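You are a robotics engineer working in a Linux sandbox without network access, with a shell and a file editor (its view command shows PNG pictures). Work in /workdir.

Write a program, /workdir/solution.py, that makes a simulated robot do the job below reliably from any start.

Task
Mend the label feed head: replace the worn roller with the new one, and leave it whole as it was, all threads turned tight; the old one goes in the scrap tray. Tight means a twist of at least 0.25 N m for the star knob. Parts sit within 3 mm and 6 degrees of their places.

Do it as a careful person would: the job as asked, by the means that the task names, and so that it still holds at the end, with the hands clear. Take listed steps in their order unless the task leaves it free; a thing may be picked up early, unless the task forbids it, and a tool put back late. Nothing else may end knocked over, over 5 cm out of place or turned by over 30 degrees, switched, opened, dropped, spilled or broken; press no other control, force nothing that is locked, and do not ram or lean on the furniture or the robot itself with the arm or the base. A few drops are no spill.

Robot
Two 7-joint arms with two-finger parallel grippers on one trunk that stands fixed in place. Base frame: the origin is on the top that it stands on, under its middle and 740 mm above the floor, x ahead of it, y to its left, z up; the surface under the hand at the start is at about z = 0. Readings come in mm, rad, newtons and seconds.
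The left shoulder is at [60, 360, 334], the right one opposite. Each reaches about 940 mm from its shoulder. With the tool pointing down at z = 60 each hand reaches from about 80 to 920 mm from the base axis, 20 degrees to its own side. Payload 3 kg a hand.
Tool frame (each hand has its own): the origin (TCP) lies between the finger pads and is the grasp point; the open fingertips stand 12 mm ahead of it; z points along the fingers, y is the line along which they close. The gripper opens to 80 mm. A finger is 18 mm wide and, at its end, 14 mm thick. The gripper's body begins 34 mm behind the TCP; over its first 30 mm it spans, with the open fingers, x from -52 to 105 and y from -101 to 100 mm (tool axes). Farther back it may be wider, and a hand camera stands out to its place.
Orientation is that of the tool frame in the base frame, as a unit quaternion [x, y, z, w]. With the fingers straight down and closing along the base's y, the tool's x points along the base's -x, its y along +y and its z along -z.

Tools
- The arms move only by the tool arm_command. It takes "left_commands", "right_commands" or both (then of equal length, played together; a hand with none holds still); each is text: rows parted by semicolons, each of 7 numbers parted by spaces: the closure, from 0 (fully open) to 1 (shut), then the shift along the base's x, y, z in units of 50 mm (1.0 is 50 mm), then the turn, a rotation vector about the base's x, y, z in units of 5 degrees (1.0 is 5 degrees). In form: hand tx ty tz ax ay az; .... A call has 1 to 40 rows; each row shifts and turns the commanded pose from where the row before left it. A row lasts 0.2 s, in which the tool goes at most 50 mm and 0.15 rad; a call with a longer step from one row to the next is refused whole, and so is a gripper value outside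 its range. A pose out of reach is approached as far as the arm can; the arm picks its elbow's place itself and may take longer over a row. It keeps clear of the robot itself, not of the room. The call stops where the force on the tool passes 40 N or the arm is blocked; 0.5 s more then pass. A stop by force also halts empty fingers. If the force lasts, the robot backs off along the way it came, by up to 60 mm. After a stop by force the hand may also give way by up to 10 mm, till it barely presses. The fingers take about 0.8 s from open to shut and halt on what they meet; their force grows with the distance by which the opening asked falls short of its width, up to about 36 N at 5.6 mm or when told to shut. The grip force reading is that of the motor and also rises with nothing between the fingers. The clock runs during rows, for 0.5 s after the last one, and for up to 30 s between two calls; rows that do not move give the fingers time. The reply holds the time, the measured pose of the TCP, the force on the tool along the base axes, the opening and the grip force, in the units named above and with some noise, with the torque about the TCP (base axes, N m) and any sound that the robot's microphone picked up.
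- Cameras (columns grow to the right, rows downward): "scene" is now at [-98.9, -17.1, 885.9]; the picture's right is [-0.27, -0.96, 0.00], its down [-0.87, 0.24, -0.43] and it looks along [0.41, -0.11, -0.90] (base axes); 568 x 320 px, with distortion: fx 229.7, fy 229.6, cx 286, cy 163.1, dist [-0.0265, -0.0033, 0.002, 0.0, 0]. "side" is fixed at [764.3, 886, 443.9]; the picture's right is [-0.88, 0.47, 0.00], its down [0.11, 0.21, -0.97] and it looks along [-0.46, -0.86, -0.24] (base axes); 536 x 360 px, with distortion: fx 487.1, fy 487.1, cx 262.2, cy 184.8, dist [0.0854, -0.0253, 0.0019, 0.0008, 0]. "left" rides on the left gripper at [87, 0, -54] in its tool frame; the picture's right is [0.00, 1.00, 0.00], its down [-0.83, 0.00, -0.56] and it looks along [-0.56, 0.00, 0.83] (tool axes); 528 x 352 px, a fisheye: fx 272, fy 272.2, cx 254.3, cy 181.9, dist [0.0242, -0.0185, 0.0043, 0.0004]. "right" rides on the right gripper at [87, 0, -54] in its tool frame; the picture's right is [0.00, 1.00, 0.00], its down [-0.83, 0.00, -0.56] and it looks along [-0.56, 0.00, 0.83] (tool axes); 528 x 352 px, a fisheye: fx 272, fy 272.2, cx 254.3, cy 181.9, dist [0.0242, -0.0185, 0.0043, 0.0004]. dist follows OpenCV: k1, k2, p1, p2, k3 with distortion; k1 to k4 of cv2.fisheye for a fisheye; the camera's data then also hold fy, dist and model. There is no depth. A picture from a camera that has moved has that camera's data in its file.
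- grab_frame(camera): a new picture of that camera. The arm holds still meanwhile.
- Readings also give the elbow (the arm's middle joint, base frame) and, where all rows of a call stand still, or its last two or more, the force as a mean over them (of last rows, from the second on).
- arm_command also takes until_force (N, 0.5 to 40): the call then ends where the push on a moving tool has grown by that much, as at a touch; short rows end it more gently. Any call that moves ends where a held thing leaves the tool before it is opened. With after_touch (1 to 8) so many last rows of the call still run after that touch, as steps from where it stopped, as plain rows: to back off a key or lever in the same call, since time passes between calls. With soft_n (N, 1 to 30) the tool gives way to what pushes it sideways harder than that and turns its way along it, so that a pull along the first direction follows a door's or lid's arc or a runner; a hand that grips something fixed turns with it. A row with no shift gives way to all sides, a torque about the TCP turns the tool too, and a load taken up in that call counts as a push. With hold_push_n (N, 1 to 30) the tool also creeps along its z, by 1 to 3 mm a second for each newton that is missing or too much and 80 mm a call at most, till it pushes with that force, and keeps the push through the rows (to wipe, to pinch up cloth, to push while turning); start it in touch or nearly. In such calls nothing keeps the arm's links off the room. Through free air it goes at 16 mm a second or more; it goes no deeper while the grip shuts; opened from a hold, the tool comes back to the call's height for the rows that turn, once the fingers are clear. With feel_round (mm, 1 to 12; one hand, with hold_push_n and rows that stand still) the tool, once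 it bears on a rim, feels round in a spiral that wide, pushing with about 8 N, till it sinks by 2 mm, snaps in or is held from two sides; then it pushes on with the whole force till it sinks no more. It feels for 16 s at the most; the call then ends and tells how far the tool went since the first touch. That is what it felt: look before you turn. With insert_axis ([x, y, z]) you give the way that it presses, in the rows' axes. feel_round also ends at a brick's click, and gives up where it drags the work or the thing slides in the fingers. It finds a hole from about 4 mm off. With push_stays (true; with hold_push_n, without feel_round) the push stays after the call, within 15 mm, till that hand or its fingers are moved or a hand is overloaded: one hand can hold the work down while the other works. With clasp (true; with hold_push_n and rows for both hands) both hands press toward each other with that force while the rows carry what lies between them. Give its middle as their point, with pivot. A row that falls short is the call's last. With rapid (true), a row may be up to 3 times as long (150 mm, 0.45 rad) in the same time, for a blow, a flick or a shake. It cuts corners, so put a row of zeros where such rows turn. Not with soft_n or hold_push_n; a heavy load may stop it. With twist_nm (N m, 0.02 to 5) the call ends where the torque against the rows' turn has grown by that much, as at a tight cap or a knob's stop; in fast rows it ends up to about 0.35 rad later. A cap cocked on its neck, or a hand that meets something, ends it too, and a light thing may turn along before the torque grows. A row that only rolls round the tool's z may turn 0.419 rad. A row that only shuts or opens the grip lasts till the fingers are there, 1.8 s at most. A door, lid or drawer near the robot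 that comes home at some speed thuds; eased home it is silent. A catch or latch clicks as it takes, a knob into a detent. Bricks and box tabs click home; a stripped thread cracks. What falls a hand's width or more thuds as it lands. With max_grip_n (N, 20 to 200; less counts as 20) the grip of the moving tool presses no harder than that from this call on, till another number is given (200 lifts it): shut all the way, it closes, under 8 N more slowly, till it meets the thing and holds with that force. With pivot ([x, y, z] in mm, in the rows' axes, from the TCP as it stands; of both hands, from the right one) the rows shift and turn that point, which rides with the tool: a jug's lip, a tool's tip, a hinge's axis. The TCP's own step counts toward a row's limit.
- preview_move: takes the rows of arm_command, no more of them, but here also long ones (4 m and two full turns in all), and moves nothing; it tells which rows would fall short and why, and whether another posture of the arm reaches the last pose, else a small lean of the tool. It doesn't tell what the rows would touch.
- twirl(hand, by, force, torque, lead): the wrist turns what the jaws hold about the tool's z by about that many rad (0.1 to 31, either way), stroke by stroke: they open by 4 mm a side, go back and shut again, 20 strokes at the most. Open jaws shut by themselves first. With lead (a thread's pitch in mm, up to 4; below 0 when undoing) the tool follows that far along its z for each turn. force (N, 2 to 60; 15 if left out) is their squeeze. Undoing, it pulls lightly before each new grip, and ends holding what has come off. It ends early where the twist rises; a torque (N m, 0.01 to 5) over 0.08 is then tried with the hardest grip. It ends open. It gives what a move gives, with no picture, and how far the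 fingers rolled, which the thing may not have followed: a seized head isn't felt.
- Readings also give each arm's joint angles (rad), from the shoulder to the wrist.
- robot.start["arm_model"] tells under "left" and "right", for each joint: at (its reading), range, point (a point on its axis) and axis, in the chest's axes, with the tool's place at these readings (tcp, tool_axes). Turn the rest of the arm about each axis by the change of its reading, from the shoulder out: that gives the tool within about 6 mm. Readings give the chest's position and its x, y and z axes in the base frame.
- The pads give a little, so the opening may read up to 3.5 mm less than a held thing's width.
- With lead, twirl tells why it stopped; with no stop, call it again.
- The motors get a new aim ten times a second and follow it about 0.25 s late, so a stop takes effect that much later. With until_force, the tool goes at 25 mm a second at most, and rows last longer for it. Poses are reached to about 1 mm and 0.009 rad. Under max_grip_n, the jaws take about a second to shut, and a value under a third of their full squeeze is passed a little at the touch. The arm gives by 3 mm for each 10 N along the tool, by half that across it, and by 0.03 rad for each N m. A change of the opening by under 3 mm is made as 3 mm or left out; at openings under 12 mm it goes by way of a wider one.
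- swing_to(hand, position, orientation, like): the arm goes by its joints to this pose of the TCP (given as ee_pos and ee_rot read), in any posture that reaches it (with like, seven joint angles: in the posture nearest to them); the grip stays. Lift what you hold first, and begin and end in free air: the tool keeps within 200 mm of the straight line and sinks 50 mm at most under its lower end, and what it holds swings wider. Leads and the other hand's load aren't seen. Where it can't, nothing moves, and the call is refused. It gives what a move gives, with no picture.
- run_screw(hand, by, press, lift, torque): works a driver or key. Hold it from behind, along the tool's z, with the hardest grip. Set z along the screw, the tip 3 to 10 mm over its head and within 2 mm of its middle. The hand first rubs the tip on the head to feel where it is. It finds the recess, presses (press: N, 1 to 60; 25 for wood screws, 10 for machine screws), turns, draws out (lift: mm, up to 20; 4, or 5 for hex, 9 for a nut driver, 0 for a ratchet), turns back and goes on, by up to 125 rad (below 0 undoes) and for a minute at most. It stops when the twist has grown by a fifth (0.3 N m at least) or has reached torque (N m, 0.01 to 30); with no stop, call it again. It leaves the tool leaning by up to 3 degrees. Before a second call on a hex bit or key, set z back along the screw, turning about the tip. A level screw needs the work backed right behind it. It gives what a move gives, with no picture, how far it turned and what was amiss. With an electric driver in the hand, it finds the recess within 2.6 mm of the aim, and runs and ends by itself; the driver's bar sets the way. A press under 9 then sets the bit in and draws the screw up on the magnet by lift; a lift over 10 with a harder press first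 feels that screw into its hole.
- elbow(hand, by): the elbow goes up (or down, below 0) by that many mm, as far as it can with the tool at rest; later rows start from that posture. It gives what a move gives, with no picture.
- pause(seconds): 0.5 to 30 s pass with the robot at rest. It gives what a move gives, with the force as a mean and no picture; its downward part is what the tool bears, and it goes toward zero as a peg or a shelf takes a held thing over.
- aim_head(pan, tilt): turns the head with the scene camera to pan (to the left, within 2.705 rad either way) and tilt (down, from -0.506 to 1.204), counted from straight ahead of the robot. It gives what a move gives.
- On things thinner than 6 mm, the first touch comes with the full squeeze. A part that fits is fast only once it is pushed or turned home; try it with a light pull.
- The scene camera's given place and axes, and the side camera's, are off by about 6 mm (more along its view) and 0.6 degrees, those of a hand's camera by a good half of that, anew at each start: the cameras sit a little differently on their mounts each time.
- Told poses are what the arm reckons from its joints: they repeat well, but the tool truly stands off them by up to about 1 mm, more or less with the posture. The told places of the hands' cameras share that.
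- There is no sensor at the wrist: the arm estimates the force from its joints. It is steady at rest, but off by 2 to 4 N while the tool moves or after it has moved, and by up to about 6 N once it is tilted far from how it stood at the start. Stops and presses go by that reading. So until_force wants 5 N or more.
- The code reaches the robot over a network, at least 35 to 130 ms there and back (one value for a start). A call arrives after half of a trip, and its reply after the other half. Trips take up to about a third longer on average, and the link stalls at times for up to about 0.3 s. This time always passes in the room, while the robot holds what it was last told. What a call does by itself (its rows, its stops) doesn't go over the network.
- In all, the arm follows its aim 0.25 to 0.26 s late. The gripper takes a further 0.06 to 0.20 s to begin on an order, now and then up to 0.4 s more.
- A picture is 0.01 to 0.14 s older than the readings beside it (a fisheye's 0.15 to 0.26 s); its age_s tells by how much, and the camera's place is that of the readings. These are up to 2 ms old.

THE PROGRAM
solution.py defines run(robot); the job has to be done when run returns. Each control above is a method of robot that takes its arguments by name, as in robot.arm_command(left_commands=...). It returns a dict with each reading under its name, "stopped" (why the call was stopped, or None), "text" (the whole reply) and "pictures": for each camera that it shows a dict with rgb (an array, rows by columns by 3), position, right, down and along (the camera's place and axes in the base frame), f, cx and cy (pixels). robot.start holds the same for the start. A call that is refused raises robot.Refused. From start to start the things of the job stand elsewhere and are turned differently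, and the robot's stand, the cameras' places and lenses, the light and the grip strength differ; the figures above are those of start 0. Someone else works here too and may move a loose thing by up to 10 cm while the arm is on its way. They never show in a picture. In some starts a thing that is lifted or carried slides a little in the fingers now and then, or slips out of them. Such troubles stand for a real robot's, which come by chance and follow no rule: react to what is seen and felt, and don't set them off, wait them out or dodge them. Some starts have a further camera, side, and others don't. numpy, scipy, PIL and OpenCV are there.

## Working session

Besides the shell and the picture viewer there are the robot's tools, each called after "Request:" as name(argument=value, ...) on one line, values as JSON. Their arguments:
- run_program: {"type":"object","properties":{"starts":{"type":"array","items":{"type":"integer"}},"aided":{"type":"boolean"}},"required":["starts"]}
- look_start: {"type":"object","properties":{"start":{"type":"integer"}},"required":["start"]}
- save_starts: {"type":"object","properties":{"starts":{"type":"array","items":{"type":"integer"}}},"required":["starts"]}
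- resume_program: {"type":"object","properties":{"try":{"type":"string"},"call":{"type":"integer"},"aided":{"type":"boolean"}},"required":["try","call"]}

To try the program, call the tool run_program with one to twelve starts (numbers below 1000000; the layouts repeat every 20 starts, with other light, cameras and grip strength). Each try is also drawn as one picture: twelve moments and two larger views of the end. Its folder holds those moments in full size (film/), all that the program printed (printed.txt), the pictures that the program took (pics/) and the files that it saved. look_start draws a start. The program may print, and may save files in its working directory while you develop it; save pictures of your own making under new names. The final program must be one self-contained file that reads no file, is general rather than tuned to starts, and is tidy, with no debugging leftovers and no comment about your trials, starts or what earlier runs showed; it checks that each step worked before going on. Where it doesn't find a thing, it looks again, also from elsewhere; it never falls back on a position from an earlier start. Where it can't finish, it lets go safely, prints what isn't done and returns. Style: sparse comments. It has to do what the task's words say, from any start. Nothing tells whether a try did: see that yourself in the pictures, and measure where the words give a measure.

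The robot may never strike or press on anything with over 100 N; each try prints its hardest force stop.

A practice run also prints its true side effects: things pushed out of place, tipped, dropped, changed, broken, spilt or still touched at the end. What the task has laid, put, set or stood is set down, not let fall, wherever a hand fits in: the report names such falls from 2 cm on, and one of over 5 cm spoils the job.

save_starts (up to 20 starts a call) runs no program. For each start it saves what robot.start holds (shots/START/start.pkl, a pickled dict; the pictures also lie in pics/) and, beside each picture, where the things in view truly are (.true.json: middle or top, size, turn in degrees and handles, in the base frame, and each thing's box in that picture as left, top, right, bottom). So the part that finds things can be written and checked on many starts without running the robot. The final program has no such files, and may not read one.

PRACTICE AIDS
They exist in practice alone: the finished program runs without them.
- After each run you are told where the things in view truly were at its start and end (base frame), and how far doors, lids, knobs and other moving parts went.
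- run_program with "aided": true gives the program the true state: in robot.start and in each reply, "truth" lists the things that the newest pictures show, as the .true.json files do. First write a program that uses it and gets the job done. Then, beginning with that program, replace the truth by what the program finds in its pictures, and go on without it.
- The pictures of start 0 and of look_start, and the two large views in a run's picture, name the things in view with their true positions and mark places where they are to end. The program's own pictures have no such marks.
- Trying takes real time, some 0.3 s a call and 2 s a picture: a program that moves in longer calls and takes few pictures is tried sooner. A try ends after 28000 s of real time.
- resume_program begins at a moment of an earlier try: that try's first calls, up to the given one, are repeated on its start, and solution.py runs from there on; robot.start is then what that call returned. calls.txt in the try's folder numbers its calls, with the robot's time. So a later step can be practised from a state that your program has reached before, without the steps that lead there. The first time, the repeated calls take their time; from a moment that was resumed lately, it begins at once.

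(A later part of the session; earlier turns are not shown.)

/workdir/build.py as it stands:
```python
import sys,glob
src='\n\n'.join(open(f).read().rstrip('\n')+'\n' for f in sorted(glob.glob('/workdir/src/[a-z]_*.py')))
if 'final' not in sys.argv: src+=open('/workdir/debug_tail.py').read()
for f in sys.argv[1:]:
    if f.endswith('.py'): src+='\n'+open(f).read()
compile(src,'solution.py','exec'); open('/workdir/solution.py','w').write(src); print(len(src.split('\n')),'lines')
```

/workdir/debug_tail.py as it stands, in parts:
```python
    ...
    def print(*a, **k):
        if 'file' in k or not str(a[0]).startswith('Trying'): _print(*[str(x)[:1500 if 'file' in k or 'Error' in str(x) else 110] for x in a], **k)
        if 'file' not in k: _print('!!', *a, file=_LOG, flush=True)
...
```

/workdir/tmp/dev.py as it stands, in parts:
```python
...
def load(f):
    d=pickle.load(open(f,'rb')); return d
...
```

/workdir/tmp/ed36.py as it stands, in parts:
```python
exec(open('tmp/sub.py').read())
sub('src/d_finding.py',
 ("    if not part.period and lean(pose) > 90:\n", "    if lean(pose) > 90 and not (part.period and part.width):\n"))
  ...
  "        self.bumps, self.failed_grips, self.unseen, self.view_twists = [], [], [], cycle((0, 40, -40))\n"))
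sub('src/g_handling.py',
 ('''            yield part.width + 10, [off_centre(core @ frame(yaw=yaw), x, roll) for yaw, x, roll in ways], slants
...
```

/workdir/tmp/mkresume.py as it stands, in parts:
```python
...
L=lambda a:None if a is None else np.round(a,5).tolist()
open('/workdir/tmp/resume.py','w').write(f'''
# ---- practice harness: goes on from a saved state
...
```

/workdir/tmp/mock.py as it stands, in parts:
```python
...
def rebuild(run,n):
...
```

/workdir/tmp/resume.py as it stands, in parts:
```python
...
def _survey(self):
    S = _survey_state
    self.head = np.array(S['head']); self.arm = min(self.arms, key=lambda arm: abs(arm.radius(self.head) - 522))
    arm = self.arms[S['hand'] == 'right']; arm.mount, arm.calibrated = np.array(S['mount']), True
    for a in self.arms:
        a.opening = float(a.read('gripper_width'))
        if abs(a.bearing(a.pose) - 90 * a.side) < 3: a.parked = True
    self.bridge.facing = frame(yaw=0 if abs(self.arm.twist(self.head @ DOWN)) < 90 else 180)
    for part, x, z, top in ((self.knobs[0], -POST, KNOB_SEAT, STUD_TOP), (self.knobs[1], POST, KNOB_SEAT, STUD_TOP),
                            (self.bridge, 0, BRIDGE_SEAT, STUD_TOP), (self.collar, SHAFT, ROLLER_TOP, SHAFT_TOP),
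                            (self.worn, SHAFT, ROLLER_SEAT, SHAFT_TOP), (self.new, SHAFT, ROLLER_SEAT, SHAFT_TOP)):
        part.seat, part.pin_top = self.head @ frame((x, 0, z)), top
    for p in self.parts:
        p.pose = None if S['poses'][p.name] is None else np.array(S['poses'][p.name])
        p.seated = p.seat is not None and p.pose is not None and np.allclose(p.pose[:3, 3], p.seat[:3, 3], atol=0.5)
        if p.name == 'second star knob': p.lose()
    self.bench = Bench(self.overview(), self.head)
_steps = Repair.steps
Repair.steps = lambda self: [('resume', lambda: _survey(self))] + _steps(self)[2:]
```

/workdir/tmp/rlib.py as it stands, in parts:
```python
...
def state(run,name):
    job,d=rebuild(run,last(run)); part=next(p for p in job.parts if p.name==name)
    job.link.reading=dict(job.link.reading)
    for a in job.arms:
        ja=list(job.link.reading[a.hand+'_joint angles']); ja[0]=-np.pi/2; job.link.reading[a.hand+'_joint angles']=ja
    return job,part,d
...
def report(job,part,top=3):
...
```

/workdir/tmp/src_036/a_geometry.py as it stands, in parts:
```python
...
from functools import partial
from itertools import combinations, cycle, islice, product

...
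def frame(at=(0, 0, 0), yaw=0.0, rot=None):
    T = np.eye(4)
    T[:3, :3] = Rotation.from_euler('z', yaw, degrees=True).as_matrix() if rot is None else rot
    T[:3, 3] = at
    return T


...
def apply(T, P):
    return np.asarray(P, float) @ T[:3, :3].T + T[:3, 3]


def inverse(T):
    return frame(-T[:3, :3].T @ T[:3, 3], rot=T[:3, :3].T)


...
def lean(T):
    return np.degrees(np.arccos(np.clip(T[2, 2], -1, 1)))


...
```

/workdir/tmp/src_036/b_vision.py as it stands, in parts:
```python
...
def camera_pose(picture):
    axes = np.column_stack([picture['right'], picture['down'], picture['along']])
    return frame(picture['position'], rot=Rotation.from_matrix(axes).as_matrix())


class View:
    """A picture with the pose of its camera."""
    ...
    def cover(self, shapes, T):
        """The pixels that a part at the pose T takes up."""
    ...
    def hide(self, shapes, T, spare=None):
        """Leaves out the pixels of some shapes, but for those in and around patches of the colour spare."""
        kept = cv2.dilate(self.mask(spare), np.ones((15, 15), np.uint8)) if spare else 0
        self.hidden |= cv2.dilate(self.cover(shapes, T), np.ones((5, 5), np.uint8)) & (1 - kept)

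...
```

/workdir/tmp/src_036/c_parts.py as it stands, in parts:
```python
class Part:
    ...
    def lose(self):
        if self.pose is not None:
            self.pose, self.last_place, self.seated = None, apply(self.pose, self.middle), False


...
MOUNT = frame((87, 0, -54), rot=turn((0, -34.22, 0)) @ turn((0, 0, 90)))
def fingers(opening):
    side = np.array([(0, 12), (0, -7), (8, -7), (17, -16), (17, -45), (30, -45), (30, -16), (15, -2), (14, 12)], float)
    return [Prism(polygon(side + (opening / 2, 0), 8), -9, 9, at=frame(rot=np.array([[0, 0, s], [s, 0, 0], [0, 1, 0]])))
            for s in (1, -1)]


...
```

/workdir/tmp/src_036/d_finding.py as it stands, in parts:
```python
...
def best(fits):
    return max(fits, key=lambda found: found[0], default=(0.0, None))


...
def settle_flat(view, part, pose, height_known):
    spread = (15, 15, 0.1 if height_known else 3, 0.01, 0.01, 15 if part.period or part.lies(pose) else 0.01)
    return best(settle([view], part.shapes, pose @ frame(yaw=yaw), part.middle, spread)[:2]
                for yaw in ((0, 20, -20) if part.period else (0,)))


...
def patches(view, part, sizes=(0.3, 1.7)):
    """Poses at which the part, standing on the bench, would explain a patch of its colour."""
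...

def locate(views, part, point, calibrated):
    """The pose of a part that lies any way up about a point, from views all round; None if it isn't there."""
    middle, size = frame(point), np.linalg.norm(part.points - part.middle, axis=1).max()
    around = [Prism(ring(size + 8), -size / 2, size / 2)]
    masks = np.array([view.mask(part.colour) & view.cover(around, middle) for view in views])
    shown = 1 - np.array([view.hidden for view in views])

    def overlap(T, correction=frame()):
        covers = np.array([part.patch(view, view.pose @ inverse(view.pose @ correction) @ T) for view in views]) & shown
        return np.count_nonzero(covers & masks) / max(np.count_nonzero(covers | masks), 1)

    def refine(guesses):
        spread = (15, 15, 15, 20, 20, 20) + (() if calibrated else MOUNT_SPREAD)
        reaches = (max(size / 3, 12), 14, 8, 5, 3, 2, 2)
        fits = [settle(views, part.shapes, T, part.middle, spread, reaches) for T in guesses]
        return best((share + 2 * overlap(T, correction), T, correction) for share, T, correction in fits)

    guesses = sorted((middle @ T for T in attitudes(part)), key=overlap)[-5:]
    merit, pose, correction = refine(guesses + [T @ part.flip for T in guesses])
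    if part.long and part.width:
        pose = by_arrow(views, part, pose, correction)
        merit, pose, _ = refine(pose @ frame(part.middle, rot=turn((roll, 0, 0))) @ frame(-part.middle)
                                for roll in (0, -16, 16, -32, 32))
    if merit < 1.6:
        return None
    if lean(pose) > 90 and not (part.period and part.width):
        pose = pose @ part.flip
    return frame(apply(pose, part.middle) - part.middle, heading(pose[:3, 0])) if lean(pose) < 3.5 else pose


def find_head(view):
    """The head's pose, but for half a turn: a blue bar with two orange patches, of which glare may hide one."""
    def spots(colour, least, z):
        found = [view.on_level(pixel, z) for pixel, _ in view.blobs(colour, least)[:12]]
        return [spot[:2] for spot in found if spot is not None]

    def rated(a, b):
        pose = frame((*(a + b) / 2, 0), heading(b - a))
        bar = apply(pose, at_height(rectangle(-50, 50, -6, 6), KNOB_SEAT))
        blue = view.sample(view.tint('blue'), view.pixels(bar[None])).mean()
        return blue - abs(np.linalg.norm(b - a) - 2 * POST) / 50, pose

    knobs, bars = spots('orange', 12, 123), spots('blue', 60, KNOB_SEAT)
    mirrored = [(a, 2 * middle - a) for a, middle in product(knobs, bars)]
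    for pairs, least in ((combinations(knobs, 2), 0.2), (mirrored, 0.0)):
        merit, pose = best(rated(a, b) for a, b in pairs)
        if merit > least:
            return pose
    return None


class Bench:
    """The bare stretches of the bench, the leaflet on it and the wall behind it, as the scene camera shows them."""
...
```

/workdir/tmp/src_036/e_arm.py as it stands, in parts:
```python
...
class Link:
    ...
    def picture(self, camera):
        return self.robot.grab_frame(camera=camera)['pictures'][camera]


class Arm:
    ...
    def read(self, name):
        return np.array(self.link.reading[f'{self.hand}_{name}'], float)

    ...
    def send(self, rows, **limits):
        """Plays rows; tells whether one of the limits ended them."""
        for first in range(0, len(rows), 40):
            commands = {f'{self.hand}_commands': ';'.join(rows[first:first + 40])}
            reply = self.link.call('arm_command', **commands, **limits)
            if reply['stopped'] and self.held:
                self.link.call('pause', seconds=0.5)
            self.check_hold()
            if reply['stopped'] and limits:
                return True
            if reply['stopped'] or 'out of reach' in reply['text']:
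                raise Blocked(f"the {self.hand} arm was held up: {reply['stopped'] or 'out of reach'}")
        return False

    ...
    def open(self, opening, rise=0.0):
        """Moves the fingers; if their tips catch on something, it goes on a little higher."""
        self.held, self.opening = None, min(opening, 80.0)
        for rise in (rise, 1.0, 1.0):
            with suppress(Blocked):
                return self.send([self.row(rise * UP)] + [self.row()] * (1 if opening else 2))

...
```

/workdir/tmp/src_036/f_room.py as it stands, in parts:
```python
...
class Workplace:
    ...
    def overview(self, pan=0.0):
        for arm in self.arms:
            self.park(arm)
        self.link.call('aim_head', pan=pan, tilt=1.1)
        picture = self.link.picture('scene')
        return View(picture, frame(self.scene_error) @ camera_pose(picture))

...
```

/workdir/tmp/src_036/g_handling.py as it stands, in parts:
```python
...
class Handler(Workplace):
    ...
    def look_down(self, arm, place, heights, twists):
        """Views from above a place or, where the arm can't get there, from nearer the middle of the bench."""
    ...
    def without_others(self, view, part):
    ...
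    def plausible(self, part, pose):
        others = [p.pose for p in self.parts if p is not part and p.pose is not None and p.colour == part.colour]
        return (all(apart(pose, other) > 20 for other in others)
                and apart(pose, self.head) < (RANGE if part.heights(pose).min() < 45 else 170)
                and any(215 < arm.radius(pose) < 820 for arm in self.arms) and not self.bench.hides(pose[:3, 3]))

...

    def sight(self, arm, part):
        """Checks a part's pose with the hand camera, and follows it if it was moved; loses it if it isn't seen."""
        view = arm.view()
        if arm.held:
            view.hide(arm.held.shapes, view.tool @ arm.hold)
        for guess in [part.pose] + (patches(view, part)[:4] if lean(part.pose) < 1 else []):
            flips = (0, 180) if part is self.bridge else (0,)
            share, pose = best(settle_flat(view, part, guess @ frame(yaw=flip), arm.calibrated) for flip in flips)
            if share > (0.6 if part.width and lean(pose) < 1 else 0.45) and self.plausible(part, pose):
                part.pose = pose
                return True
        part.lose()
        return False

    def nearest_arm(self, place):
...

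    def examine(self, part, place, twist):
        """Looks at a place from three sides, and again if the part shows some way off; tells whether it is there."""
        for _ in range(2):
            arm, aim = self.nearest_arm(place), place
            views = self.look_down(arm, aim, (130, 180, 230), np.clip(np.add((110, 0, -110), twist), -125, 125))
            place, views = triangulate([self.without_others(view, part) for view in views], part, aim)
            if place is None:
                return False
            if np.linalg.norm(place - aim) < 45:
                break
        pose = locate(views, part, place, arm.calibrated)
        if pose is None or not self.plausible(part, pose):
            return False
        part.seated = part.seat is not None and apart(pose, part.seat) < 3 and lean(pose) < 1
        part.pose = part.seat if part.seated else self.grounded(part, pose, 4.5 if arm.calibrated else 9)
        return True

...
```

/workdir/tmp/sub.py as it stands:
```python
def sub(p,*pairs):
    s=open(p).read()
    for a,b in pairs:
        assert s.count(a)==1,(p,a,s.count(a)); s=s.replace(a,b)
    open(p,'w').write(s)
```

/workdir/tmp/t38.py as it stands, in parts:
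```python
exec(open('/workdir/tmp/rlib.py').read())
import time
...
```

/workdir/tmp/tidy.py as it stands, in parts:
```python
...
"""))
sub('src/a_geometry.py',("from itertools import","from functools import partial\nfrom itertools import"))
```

```bash
cd /workdir && awk '$2>700 && $2<900 {print $1,$2,$4}' runs/036_start807/calls.txt | grep -v preview | tr '\n' ';' | sed 's/arm_command/a/g; s/grab_frame/G/g' | cut -c1-2500; echo; ls runs/036_start807/pics | grep png | sed -n 30,60p | tr '\n' ' '
```

```text
359 701.1 a;360 701.2 G;362 707.7 a;363 707.7 G;365 712.1 a;366 712.2 G;368 716.2 a;369 716.3 G;370 719.6 a;372 724.8 a;373 724.8 G;374 726.2 a;375 728.7 a;376 730.3 a;377 731.9 a;378 731.9 G;380 740.9 a;381 740.9 G;382 741.1 G;383 744.1 a;384 745.8 a;385 746.9 pause;386 747.9 a;387 749.6 a;388 749.6 G;389 751.2 a;426 764.4 a;464 783.8 a;465 783.9 G;466 785.3 a;467 787.9 a;468 789.4 a;469 791.0 a;470 791.1 G;471 791.2 G;473 803.7 a;474 804.7 pause;492 812.9 a;493 813.0 G;501 819.6 a;502 819.6 G;504 822.4 a;505 822.5 G;507 826.8 a;508 826.9 G;510 831.3 a;511 831.3 G;513 838.4 a;514 842.4 swing_to;515 844.2 swing_to;516 846.0 swing_to;517 847.1 aim_head;518 847.2 G;519 848.6 aim_head;520 848.6 G;521 850.3 aim_head;522 850.3 G;523 852.4 swing_to;524 854.6 swing_to;526 858.9 a;527 859.0 G;529 865.4 a;530 865.4 G;532 870.7 a;533 870.7 G;535 877.1 a;536 877.2 G;538 883.2 a;539 883.2 G;541 889.6 a;542 889.7 G;550 897.4 a;551 897.4 G;

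1082_scene.png 1084_scene.png 1086_scene.png 1091_right.png 1094_right.png 1097_right.png 109_right.png 1100_right.png 1103_right.png 1106_right.png 1109_right.png 1112_right.png 1115_right.png 1124_right.png 1148_right.png 1151_right.png 1155_right.png 1158_right.png 1165_scene.png 1167_scene.png 1169_scene.png 1174_right.png 1177_right.png 1180_right.png 1183_right.png 1186_right.png 1189_right.png 1192_right.png 1195_right.png 1198_right.png 1213_right.png 
```

```bash
cd /workdir && cat src/b_vision.py
```

```text
# Hue, its tolerance and the least saturation, in the plane of log(red/green) and log(green/blue).
HUES = {'red': (10, 14, 0.45), 'orange': (39, 16, 0.42), 'yellow': (77, 20, 0.5), 'blue': (-130, 35, 0.3)}


def camera_pose(picture):
    axes = np.column_stack([picture['right'], picture['down'], picture['along']])
    return frame(picture['position'], rot=Rotation.from_matrix(axes).as_matrix())


class View:
    """A picture with the pose of its camera."""

    def __init__(self, picture, pose):
        self.pose = pose
        self.rgb = cv2.GaussianBlur(picture['rgb'].astype(np.float32), (0, 0), 0.6)
        self.focal = np.array([picture['f'], picture.get('fy', picture['f'])])
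        self.centre = np.array([picture['cx'], picture['cy']])
        self.dist = np.array(picture.get('dist', np.zeros(5)), float)
        self.fisheye = picture.get('model') == 'fisheye'
        logs = np.log(self.rgb + 6)
        self.chroma = logs[..., :2] - logs[..., 1:]
        self.brightness = np.log(self.rgb.mean(2) + 6)
        self.hidden = np.zeros(self.rgb.shape[:2], np.uint8)
        self.tints = {}

    def project(self, Q):
        """Pixels of points given in the camera's axes."""
        k = self.dist
        if self.fisheye:
            r = np.hypot(Q[..., :1], Q[..., 1:2]) + 1e-9
            t = np.minimum(np.arctan2(r, Q[..., 2:]), 1.6)
            xy = Q[..., :2] / r * t * (1 + t**2 * (k[0] + t**2 * (k[1] + t**2 * (k[2] + t**2 * k[3]))))
        else:
            xy = Q[..., :2] / np.maximum(Q[..., 2:], 1.0)
            r2 = np.minimum(np.sum(xy**2, -1, keepdims=True), 3.0)
            skew = 2 * xy * np.sum(xy * k[[3, 2]], -1, keepdims=True) + r2 * k[[3, 2]]
            xy = xy * (1 + r2 * (k[0] + r2 * (k[1] + r2 * k[4]))) + skew
        return xy * self.focal + self.centre

    def pixels(self, P):
        return self.project(apply(inverse(self.pose), P))

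    def ray(self, pixel):
        K = np.array([[self.focal[0], 0, self.centre[0]], [0, self.focal[1], self.centre[1]], [0, 0, 1]])
        undistort = cv2.fisheye.undistortPoints if self.fisheye else cv2.undistortPoints
        return unit(self.pose[:3, :3] @ np.append(undistort(np.array([[pixel]], float), K, self.dist).ravel(), 1))

    def on_level(self, pixel, z):
        """Where the ray of a pixel meets the height z; None if it doesn't."""
        ray = self.ray(pixel)
        return self.pose[:3, 3] + ray * (z - self.pose[2, 3]) / ray[2] if ray[2] < -0.15 else None

    def tint(self, colour):
        """How much each pixel has of a colour."""
        if colour not in self.tints:
            if colour in HUES:
                hue, tolerance, least = HUES[colour]
                off = np.abs(wrap(np.degrees(np.arctan2(self.chroma[..., 1], self.chroma[..., 0])) - hue))
                strength = np.linalg.norm(self.chroma, axis=2) / least
                tint = np.clip(2 * strength - 1.5, 0, 1) * np.clip(2.5 - 2 * off / tolerance, 0, 1)
            elif colour == 'warm':
                tint = 4 * self.chroma[..., 0]
            elif colour == 'brown':
                tint = -2 * self.brightness - 3 * np.maximum(self.chroma[..., 1] - 0.35, 0)
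            elif colour == 'grey':
                tint = -2 * np.linalg.norm(self.chroma, axis=2)
            else:
                tint = self.brightness * (2 if colour == 'light' else -2)
            self.tints[colour] = tint.astype(np.float32)
        return self.tints[colour]

    @staticmethod
    def sample(image, where, outside=0):
        where = where.astype(np.float32)
        return cv2.remap(image, where[..., 0], where[..., 1], cv2.INTER_LINEAR, borderValue=outside)

    def cover(self, shapes, T):
        """The pixels that a part at the pose T takes up."""
        mask = np.zeros_like(self.hidden)
        for shape in shapes:
            if shape.z1 > shape.z0:
                rings = np.round(16 * self.pixels(apply(T, shape.levels()))).astype(np.int32)
                for outline in rings:
                    cv2.fillPoly(mask, [outline], 1, shift=4)
                for low, high in zip(rings, rings[1:]):
                    for side in np.stack([low, high, np.roll(high, 1, 0), np.roll(low, 1, 0)], 1):
                        cv2.fillConvexPoly(mask, side, 1, shift=4)
        return mask

    def edges(self, shape, T, reach):
        """Pairs points of a shape's outline (pose T in the camera's axes) with edges in the picture."""
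        P, tangent, outward = shape.contour(inverse(T)[:3, 3])
        at = self.project(apply(T, P))
        across = unit(self.project(apply(T, P + 0.3 * tangent)) - at)[:, ::-1] * (1, -1)
        across *= np.sign(np.sum(across * (self.project(apply(T, P + 0.3 * outward)) - at), 1))[:, None]
        if not len(P):
            return P, at, across, np.zeros(0)
        steps = np.arange(-reach - 3, reach + 3.1, 0.5)
        where = at[:, None] + steps[:, None] * across[:, None]
        seen = self.sample(self.hidden, where[:, 4:-4], 1).max(1) == 0
        rgb, tint = self.sample(self.rgb, where), self.sample(self.tint(shape.colour), where)
        slope = np.linalg.norm(rgb[:, 7:-5] - rgb[:, 5:-7], axis=2)
        match = np.clip(tint[:, 2:-10] - tint[:, 10:-2], 0, 1)
        steps, rows = steps[6:-6], np.arange(len(P))
        peak = (slope[:, 1:-1] >= slope[:, :-2]) & (slope[:, 1:-1] > slope[:, 2:])
        merit = (np.sqrt(slope) * match * np.exp(-0.5 * (steps / reach)**2))[:, 1:-1] * peak
        best = merit.argmax(1) + 1
        before, top, after = (slope[rows, best + i] for i in (-1, 0, 1))
        shift = steps[best] + np.clip(0.25 * (after - before) / np.maximum(2 * top - before - after, 1e-3), -0.5, 0.5)
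        weight = np.clip(2 * match[rows, best] - 0.3, 0, 1) * np.clip(top / 6, 0, 1) * (merit.max(1) > 0)
        return P[seen], (at + shift[:, None] * across)[seen], across[seen], weight[seen]

    def hide(self, shapes, T, spare=None):
        """Leaves out the pixels of some shapes, but for those in and around patches of the colour spare."""
        kept = cv2.dilate(self.mask(spare), np.ones((15, 15), np.uint8)) if spare else 0
        self.hidden |= cv2.dilate(self.cover(shapes, T), np.ones((5, 5), np.uint8)) & (1 - kept)

    def mask(self, colour):
        if colour == 'brown':
            red, yellow = cv2.split(cv2.GaussianBlur(self.chroma - np.median(self.chroma, (0, 1)), (0, 0), 1.0))
            dark = np.percentile(self.brightness, 70) - self.brightness > np.where(red > 0.08, 0.45, 0.75)
            mask = (dark & (red < 0.45) & (np.abs(yellow - 0.1) < 0.4)).astype(np.uint8)
            mask = cv2.morphologyEx(mask, cv2.MORPH_OPEN, np.ones((5, 5), np.uint8))
        else:
            mask = (self.tint(colour) > 0.5).astype(np.uint8)
        return cv2.morphologyEx(mask & (1 - self.hidden), cv2.MORPH_CLOSE, np.ones((3, 3), np.uint8))

    def blobs(self, colour, least=6):
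        """Middles and areas of the patches of a colour."""
        _, labels, stats, middles = cv2.connectedComponentsWithStats(self.mask(colour))
        return [(middles[i], labels == i) for i in np.argsort(-stats[:, 4]) if i and stats[i, 4] >= least]


def fit(terms, spread, reaches=(10, 6, 3, 2, 2)):
    """Adjusts the numbers v till outlines lie on edges; terms(v) lists (view, shape, pose in the camera's axes).

    Returns v, which is held near zero by spread, and the share of the outline that lies on edges.
    """
    spread = np.array(spread, float)
    v = np.zeros(len(spread))
    for reach in reaches:
        found = [view.edges(shape, T, reach) for view, shape, T in terms(v)]
        trust = np.concatenate([weight for *_, weight in found])

        def errors(v):
            return np.concatenate([np.sum((view.project(apply(T, P)) - at) * across, 1)
                                   for (view, _, T), (P, at, across, _) in zip(terms(v), found)])

        error = errors(v)
        J = np.column_stack([(errors(v + step) - error) / 0.01 for step in 0.01 * np.eye(len(v))])
        step = np.zeros(len(v))
        for scale in (1.0, 0.6, 0.4, 0.25):
            weight = trust / (1 + ((error + J @ step) / (scale * reach))**2)
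            step = -np.linalg.solve(J.T @ (J * weight[:, None]) + np.diag(spread**-2),
                                    J.T @ (weight * error) + v / spread**2)
        v = v + step
    return v, np.sum((np.abs(errors(v)) < 1.0) & (trust > 0.2)) / max(len(trust), 20)
```

```bash
cd /workdir && python - <<'EOF'
import cv2,numpy as np,glob
ims=[]
for n in (465,470,493,502,505,508,511,518,530):
    f=glob.glob(f'runs/036_start807/pics/{n}_*.png')[0]; im=cv2.resize(cv2.imread(f),(528,352)); cv2.putText(im,str(n),(5,20),0,0.7,(0,255,0),2); ims.append(im)
cv2.imwrite('tmp/m807.png',np.vstack([np.hstack(ims[i:i+3]) for i in (0,3,6)]))
EOF
```

```text
Traceback (most recent call last):
  File "<stdin>", line 4, in <module>
IndexError: list index out of range
```

View /workdir/tmp/m807.png

```text
The path /workdir/tmp/m807.png does not exist. Please provide a valid path.
```

```bash
cd /workdir && ls runs/036_start807/pics | grep png | sort -n | awk -F_ '$1>440 && $1<600' | tr '\n' ' '; python - <<'EOF'
import cv2,numpy as np,glob
fs=sorted(glob.glob('runs/036_start807/pics/*.png'),key=lambda f:int(f.split('/')[-1].split('_')[0]))
num=lambda f:int(f.split('/')[-1].split('_')[0])
ims=[]
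for n in (465,470,493,502,505,508,511,518,530):
    f=min(fs,key=lambda f:abs(num(f)-n)); im=cv2.resize(cv2.imread(f),(528,352)); cv2.putText(im,str(num(f)),(5,20),0,0.7,(0,255,0),2); ims.append(im)
cv2.imwrite('tmp/m807.png',np.vstack([np.hstack(ims[i:i+3]) for i in (0,3,6)]))
EOF
```

```text
513_right.png 519_right.png 520_right.png 542_right.png 551_right.png 554_right.png 557_right.png 561_right.png 568_scene.png 570_scene.png 572_scene.png 577_right.png 580_right.png 583_right.png 586_right.png 589_right.png 592_right.png 
```

View /workdir/tmp/m807.png

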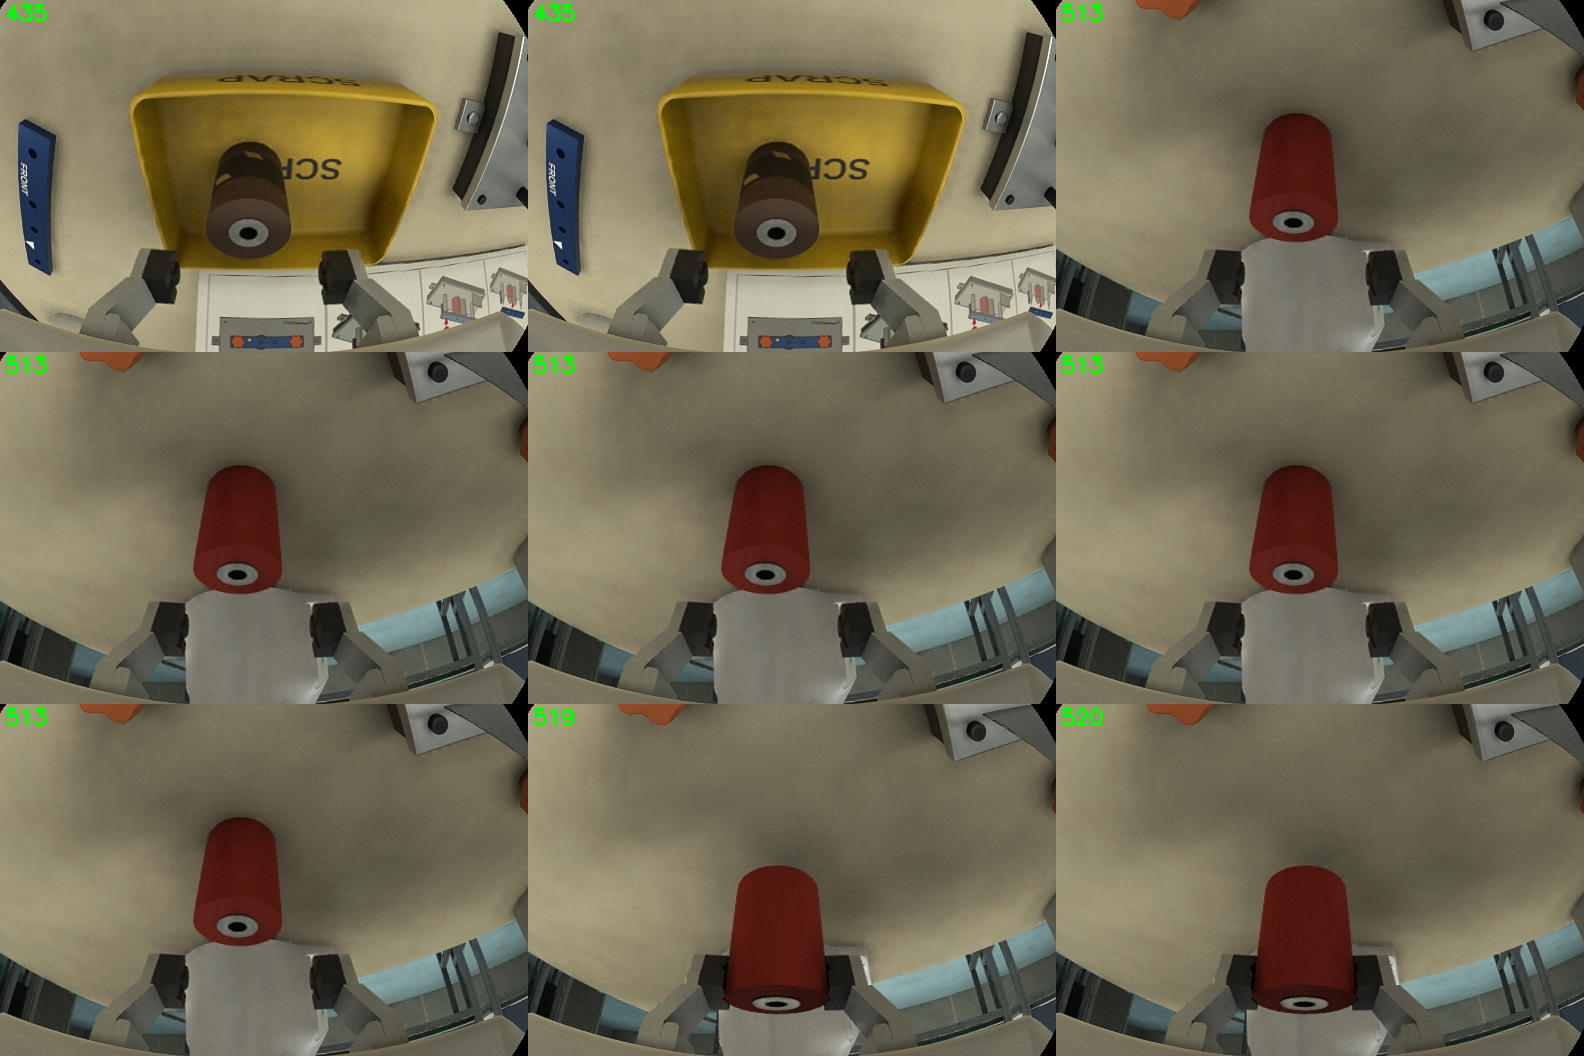

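```bash
cd /workdir && python - <<'EOF'
import cv2,numpy as np,glob
ims=[]
for n in (542,551,554,557,561,568):
    f=glob.glob(f'runs/036_start807/pics/{n}_*.png')[0]; im=cv2.resize(cv2.imread(f),(528,352)); cv2.putText(im,str(n),(5,20),0,0.7,(0,255,0),2); ims.append(im)
cv2.imwrite('tmp/m807.png',np.vstack([np.hstack(ims[i:i+3]) for i in (0,3)]))
EOF
cat runs/036_start807/pics/554_right.json | head -c 700
```

```text
{"position": [394.0, 293.7, 212.1], "right": [0.6526, -0.7578, 0.0036], "down": [-0.6271, -0.5374, 0.5638], "along": [-0.4253, -0.3701, -0.8259], "f": 272.0, "cx": 254.3, "cy": 181.9, "fy": 272.2, "dist": [0.0242, -0.0185, 0.0043, 0.0004], "model": "fisheye", "age_s": 0.186}
```

View /workdir/tmp/m807.png

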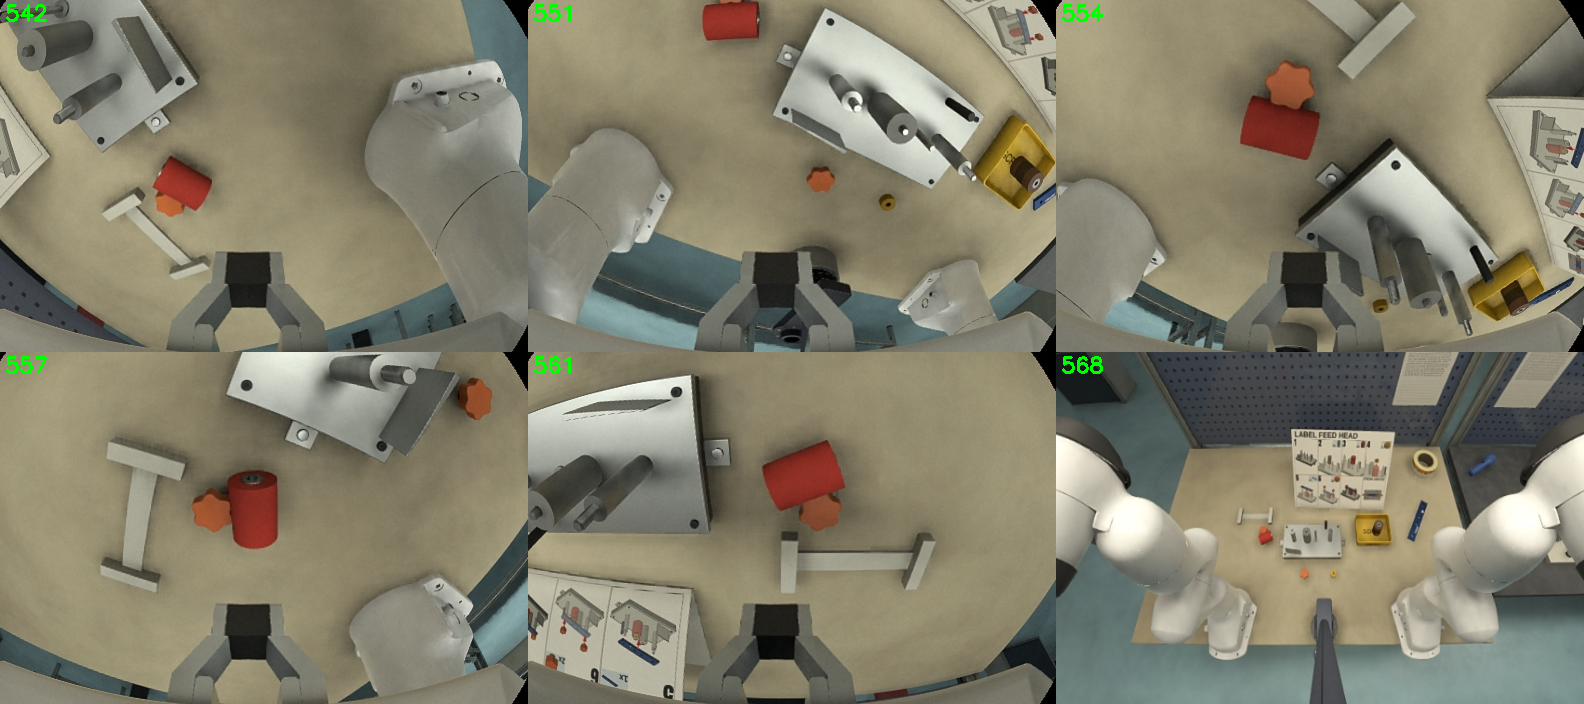

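```bash
cd /workdir && cat > tmp/ed40.py <<'EOF'
exec(open('tmp/sub.py').read())
sub('src/g_handling.py',
('''    def sight(self, arm, part):
        """Checks a part's pose with the hand camera, and follows it if it was moved; loses it if it isn't seen."""
        view = arm.view()
        if arm.held:
            view.hide(arm.held.shapes, view.tool @ arm.hold)
        for guess in [part.pose] + (patches(view, part)[:4] if lean(part.pose) < 1 else []):
            flips = (0, 180) if part is self.bridge else (0,)
            share, pose = best(settle_flat(view, part, guess @ frame(yaw=flip), arm.calibrated) for flip in flips)
            if share > (0.6 if part.width and lean(pose) < 1 else 0.45) and self.plausible(part, pose):
                part.pose = pose
                return True
        part.lose()
        return False
''','''    def follow(self, arm, views, part):
        """Checks a part's pose in a hand's views, and follows it if it was moved; loses it if it isn't seen."""
        moved = ((view, guess) for view in views if lean(part.pose) < 1 for guess in patches(view, part)[:4])
        for view, guess in chain(((view, part.pose) for view in views), moved):
            flips = (0, 180) if part is self.bridge else (0,)
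            share, pose = best(settle_flat(view, part, guess @ frame(yaw=flip), arm.calibrated) for flip in flips)
            if share > (0.6 if part.width and lean(pose) < 1 else 0.45) and self.plausible(part, pose):
                part.pose = pose
                return True
        part.lose()
        return False

    def sight(self, arm, part):
        view = arm.view()
        if arm.held:
            view.hide(arm.held.shapes, view.tool @ arm.hold)
        return self.follow(arm, [view], part)
'''),
('''            views = self.look_down(arm, aim, (130, 180, 230), np.clip(np.add((110, 0, -110), twist), -125, 125))
            place, views''','''            views = list(self.look_down(arm, aim, (130, 180, 230), np.clip(np.add((110, 0, -110), twist), -125, 125)))
            for other in self.neighbours(part, aim) if len(views) > 1 else []:
                self.follow(arm, views, other)
            place, views'''),
('''    def examine(self, part, place, twist):
''','''    def neighbours(self, part, place):
        """The loose parts that one which has come to rest at a place may have pushed aside."""
        loose = [p for p in self.parts if p.width and p.pose is not None and not p.seated and p is not part]
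        return [p for p in loose if np.linalg.norm(apply(p.pose, p.points) - place, axis=1).min() < 45]

    def examine(self, part, place, twist):
'''))
sub('src/a_geometry.py',("import combinations, cycle","import chain, combinations, cycle"))
EOF
python tmp/ed40.py && cat > tmp/t40.py <<'EOF'
exec(open('/workdir/tmp/rlib.py').read())
import time
from PIL import Image
n=[int(l.split(' v')[1][:3]) for l in open('runs/037_start807/log.txt') if 'sight right new roller' in l][0]
job,d=rebuild('037_start807',n); print(n,{k:None if v is None else v[:3,3].round() for k,v in d['poses'].items()})
arm=job.arms[1]; arm.mount=d['mount']; arm.calibrated=True
def getview(k):
    p=json.load(open(f'runs/036_start807/pics/{k}_right.json')); p['rgb']=np.array(Image.open(f'runs/036_start807/pics/{k}_right.png').convert('RGB'))
    tool=camera_pose(p)@inverse(MOUNT); v=View(p,tool@arm.mount); v.tool=tool; v.hidden=cv2.dilate(v.cover(fingers(0),tool),np.ones((3,3),np.uint8)); return v
job.look_down=lambda *a:[getview(k) for k in (554,557,561)]
job.nearest_arm=lambda p:arm
job.new.lose()
for old in (True,False):
    if old: job.neighbours=lambda *a:[]
    else: del job.neighbours
    t=time.time(); r=job.examine(job.new,np.array([320,255,25.]),0)
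    print('old' if old else 'new',r,None if job.new.pose is None else (apply(job.new.pose,job.new.middle),lean(job.new.pose)),[None if k.pose is None else k.pose[:3,3] for k in job.knobs],'%.1fs'%(time.time()-t))
for a in job.arms:
    ja=list(job.link.reading[a.hand+'_joint angles']); ja[0]=-np.pi/2; job.link.reading=dict(job.link.reading); job.link.reading[a.hand+'_joint angles']=ja
report(job,job.new)
EOF
python tmp/t40.py
```

```text
24 {'first star knob': array([320., 260.,  -0.]), 'second star knob': array([160.,  60.,   0.]), 'bridge': array([ 400., -440.,    0.]), 'collar': array([180., -40.,   0.]), 'scrap tray': array([ 351., -220.,   -0.]), 'worn roller': array([ 351., -219.,    4.]), 'new roller': array([208., 271.,   0.])}
old True (array([319. , 256.5,  20. ]), np.float64(89.93255312419029)) [array([319.9, 260.1,  -0. ]), array([160.1,  59.7,   0. ])] 1.1s
new True (array([319.1, 256.5,  20.1]), np.float64(89.80048573492537)) [array([350.4, 272.1,  -0. ]), array([160.1,  59.7,   0. ])] 1.4s
   left 1 [(-8.4, -8.4, 0, [-66, 14, 6]), (-8.4, -8.4, 0, [-66, 0, 0]), (-8.5, -8.5, 0, [-66, -14, -6])]
   left 2 [(-5.4, -5.4, 0, [-66, 14, 6]), (-5.5, -5.5, 0, [-66, 0, 0]), (-5.6, -5.6, 0, [-66, 0, 0])]
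   left 3 [(9.2, 9.2, 0, [24, 0, 0]), (9.2, 9.2, 0, [-156, 0, 0]), (8.0, 8.0, 0, [24, -6, 14])]
   left 4 [(8.7, 8.7, 0, [30, 0, 0]), (8.7, 8.7, 0, [-150, 0, 0]), (7.6, 7.6, 0, [15, 0, 0])]
   right 1 [(-8.4, -8.4, 0, [114, 14, 6]), (-8.4, -8.4, 0, [114, 0, 0]), (-8.5, -8.5, 0, [114, -14, -6])]
   right 2 [(-5.4, -5.4, 0, [114, 14, 6]), (-5.5, -5.5, 0, [114, 0, 0]), (-5.6, -5.6, 0, [114, 0, 0])]
   right 3 [(9.2, 9.2, 0, [204, 0, 0]), (9.2, 9.2, 0, [24, 0, 0]), (8.0, 8.0, 0, [204, -6, 14])]
   right 4 [(8.7, 8.7, 0, [210, 0, 0]), (8.7, 8.7, 0, [30, 0, 0]), (7.6, 7.6, 0, [195, 0, 0])]
```

```bash
cd /workdir && cat >> tmp/t40.py <<'EOF'
print()
for xy in ((320,260),(340,260),(320,240),(300,260),(340,280),(351,273)):
  for old in (True,False):
    job.knobs[0].pose=frame((*xy,0),10); job.new.lose()
    if old: job.neighbours=lambda *a:[]
    else: del job.neighbours
    first=[len([p for p in patches(job.without_others(getview(k),job.new),job.new,(0.25,3)) if job.plausible(job.new,p)]) for k in (542,551)]
    r=job.examine(job.new,np.array([320,255,25.]),0)
    print(xy,'old' if old else 'new',first,r,None if job.new.pose is None else (apply(job.new.pose,job.new.middle),round(lean(job.new.pose))),None if job.knobs[0].pose is None else job.knobs[0].pose[:3,3])
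EOF
python tmp/t40.py | tail -12
```

```text
(320, 260) old [0, 1] True (array([319. , 256.5,  20.1]), 90) [320. 260.   0.]
(320, 260) new [0, 1] True (array([319.1, 256.5,  20.1]), 90) [350.4 272.1  -0. ]
(340, 260) old [1, 1] True (array([319.1, 256.6,  20. ]), 90) [340. 260.   0.]
(340, 260) new [1, 1] True (array([319.1, 256.5,  20.1]), 90) [350.4 272.1  -0. ]
(320, 240) old [1, 1] True (array([319.1, 256.3,  20.2]), 90) [320. 240.   0.]
(320, 240) new [1, 1] True (array([319.1, 256.5,  20.1]), 90) [350.4 272.1  -0. ]
(300, 260) old [1, 1] True (array([319. , 256.6,  20. ]), 90) [300. 260.   0.]
(300, 260) new [1, 1] True (array([319.1, 256.5,  20.1]), 90) [350.4 272.1  -0. ]
(340, 280) old [1, 1] True (array([319. , 256.6,  20.1]), 90) [340. 280.   0.]
(340, 280) new [1, 1] True (array([319.1, 256.6,  20. ]), 90) [351.3 272.1  -0. ]
(351, 273) old [1, 1] True (array([319.1, 256.5,  20.1]), 90) [351. 273.   0.]
(351, 273) new [1, 1] True (array([319.1, 256.5,  20. ]), 90) [350.4 272.   -0. ]
```

```bash
cd /workdir && python - <<'EOF'
s=open('tmp/t40.py').read().split("job.look_down=")[0]
exec(s)
import inspect
src_loc=open('src/d_finding.py').read(); a=src_loc.index('def locate'); b=src_loc.index('def find_head')
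exec(src_loc[a:b].replace("    if merit < 1.6:","    print('     merit %.2f'%merit,end=' ')\n    if merit < 1.6:"))
job.nearest_arm=lambda p:arm
import os
nums=sorted(int(f.split('_')[0]) for f in os.listdir('runs/036_start807/pics') if f.endswith('right.png'))
print([k for k in nums if 540<k<700])
for ks in ((554,557,561),):
  job.look_down=lambda *a:[getview(k) for k in ks]
  for xy in ((320,260),(318,262),(322,257),(325,255),(330,262)):
    for old in (True,False):
      job.knobs[0].pose=frame((*xy,0),35); job.new.lose()
      if old: job.neighbours=lambda *a:[]
      else: del job.neighbours
      r=job.examine(job.new,np.array([320,255,25.]),0); print(ks,xy,'old' if old else 'new',r)
# where was the knob in this try?
for k in nums:
    if k<140:
        p=json.load(open(f'runs/036_start807/pics/{k}_right.json')); T=camera_pose(p)@inverse(MOUNT)
        if T[2,3]<70: print(k,T[:3,3])
EOF
```

```text
24 {'first star knob': array([320., 260.,  -0.]), 'second star knob': array([160.,  60.,   0.]), 'bridge': array([ 400., -440.,    0.]), 'collar': array([180., -40.,   0.]), 'scrap tray': array([ 351., -220.,   -0.]), 'worn roller': array([ 351., -219.,    4.]), 'new roller': array([208., 271.,   0.])}
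[542, 551, 554, 557, 561, 577, 580, 583, 586, 589, 592, 602, 626, 629, 632, 635, 651, 654, 657, 660, 663, 666, 669, 673, 676, 691]
     merit 2.64 (554, 557, 561) (320, 260) old True
     merit 2.80 (554, 557, 561) (320, 260) new True
     merit 1.50 (554, 557, 561) (318, 262) old False
     merit 2.80 (554, 557, 561) (318, 262) new True
     merit 2.65 (554, 557, 561) (322, 257) old True
     merit 2.80 (554, 557, 561) (322, 257) new True
     merit 2.68 (554, 557, 561) (325, 255) old True
     merit 2.80 (554, 557, 561) (325, 255) new True
     merit 2.72 (554, 557, 561) (330, 262) old True
     merit 2.80 (554, 557, 561) (330, 262) new TrueTraceback (most recent call last):
  File "<stdin>", line 21, in <module>
FileNotFoundError: [Errno 2] No such file or directory: 'runs/036_start807/pics/0_right.json'
```

```bash
cd /workdir && python tmp/mkresume.py 037_start807 24 6 "new roller" && python - <<'EOF'
s=open('/workdir/tmp/resume.py').read()
s=s.replace("    self.bench = Bench(self.overview(), self.head)\n","    self.knobs[0].pose = frame((318, 262, 0), 35); self.knobs[1].pose = frame((180, 80, 0), 59); self.worn.pose = frame((351, -240, 4))\n    self.bench = Bench(self.overview(), self.head)\n")
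open('/workdir/tmp/resume.py','w').write(s)
EOF
python build.py tmp/resume.py
```

```text
1770 lines
```

Request:
resume_program(try="036_start807", call=474, aided=true)

```text
start 807: the program ran to its end; ended at 5263 s after 2794 calls; force stops 0; side effects: none; picture: runs/040_start807/film.png
truly, at the start (base frame, mm): drive roller middle [305.0, 70.0, 63.0], turned -90.0 degrees; new roller middle [213.0, 274.0, 28.0], turned 16.0 degrees; blue bridge middle [305.0, 50.0, 102.0], turned -90.0 degrees; star knob middle [305.0, 128.0, 117.0], turned -90.0 degrees; star knob middle [305.0, -28.0, 117.0], turned -90.0 degrees; worn roller middle [305.0, 33.0, 57.0], turned -90.0 degrees; scrap tray top [350.0, -220.0, 4.0], turned -90.0 degrees; leaflet middle [552.0, -77.0, 133.0], turned -92.0 degrees; parts rest middle [420.0, 320.0, 8.0], turned -90.0 degrees
truly, at the end (base frame, mm): drive roller middle [305.0, 71.0, 63.0], turned -90.0 degrees; new roller middle [429.0, 220.0, 20.0], turned 91.0 degrees; brass collar middle [181.0, -40.0, 6.0], turned -30.0 degrees; blue bridge middle [400.0, -441.0, 4.0], turned -30.0 degrees; star knob middle [351.0, 273.0, 12.0], turned 114.0 degrees; star knob middle [180.0, 80.0, 12.0], turned 59.0 degrees; worn roller middle [351.0, -240.0, 32.0], turned -69.0 degrees; scrap tray top [350.0, -220.0, 4.0], turned -90.0 degrees
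Stopped, as it went wrong too often. Not done: put on the new roller; put on the collar; put on the bridge; ti
robot time 5262.6 real 6904 pictures 671
```

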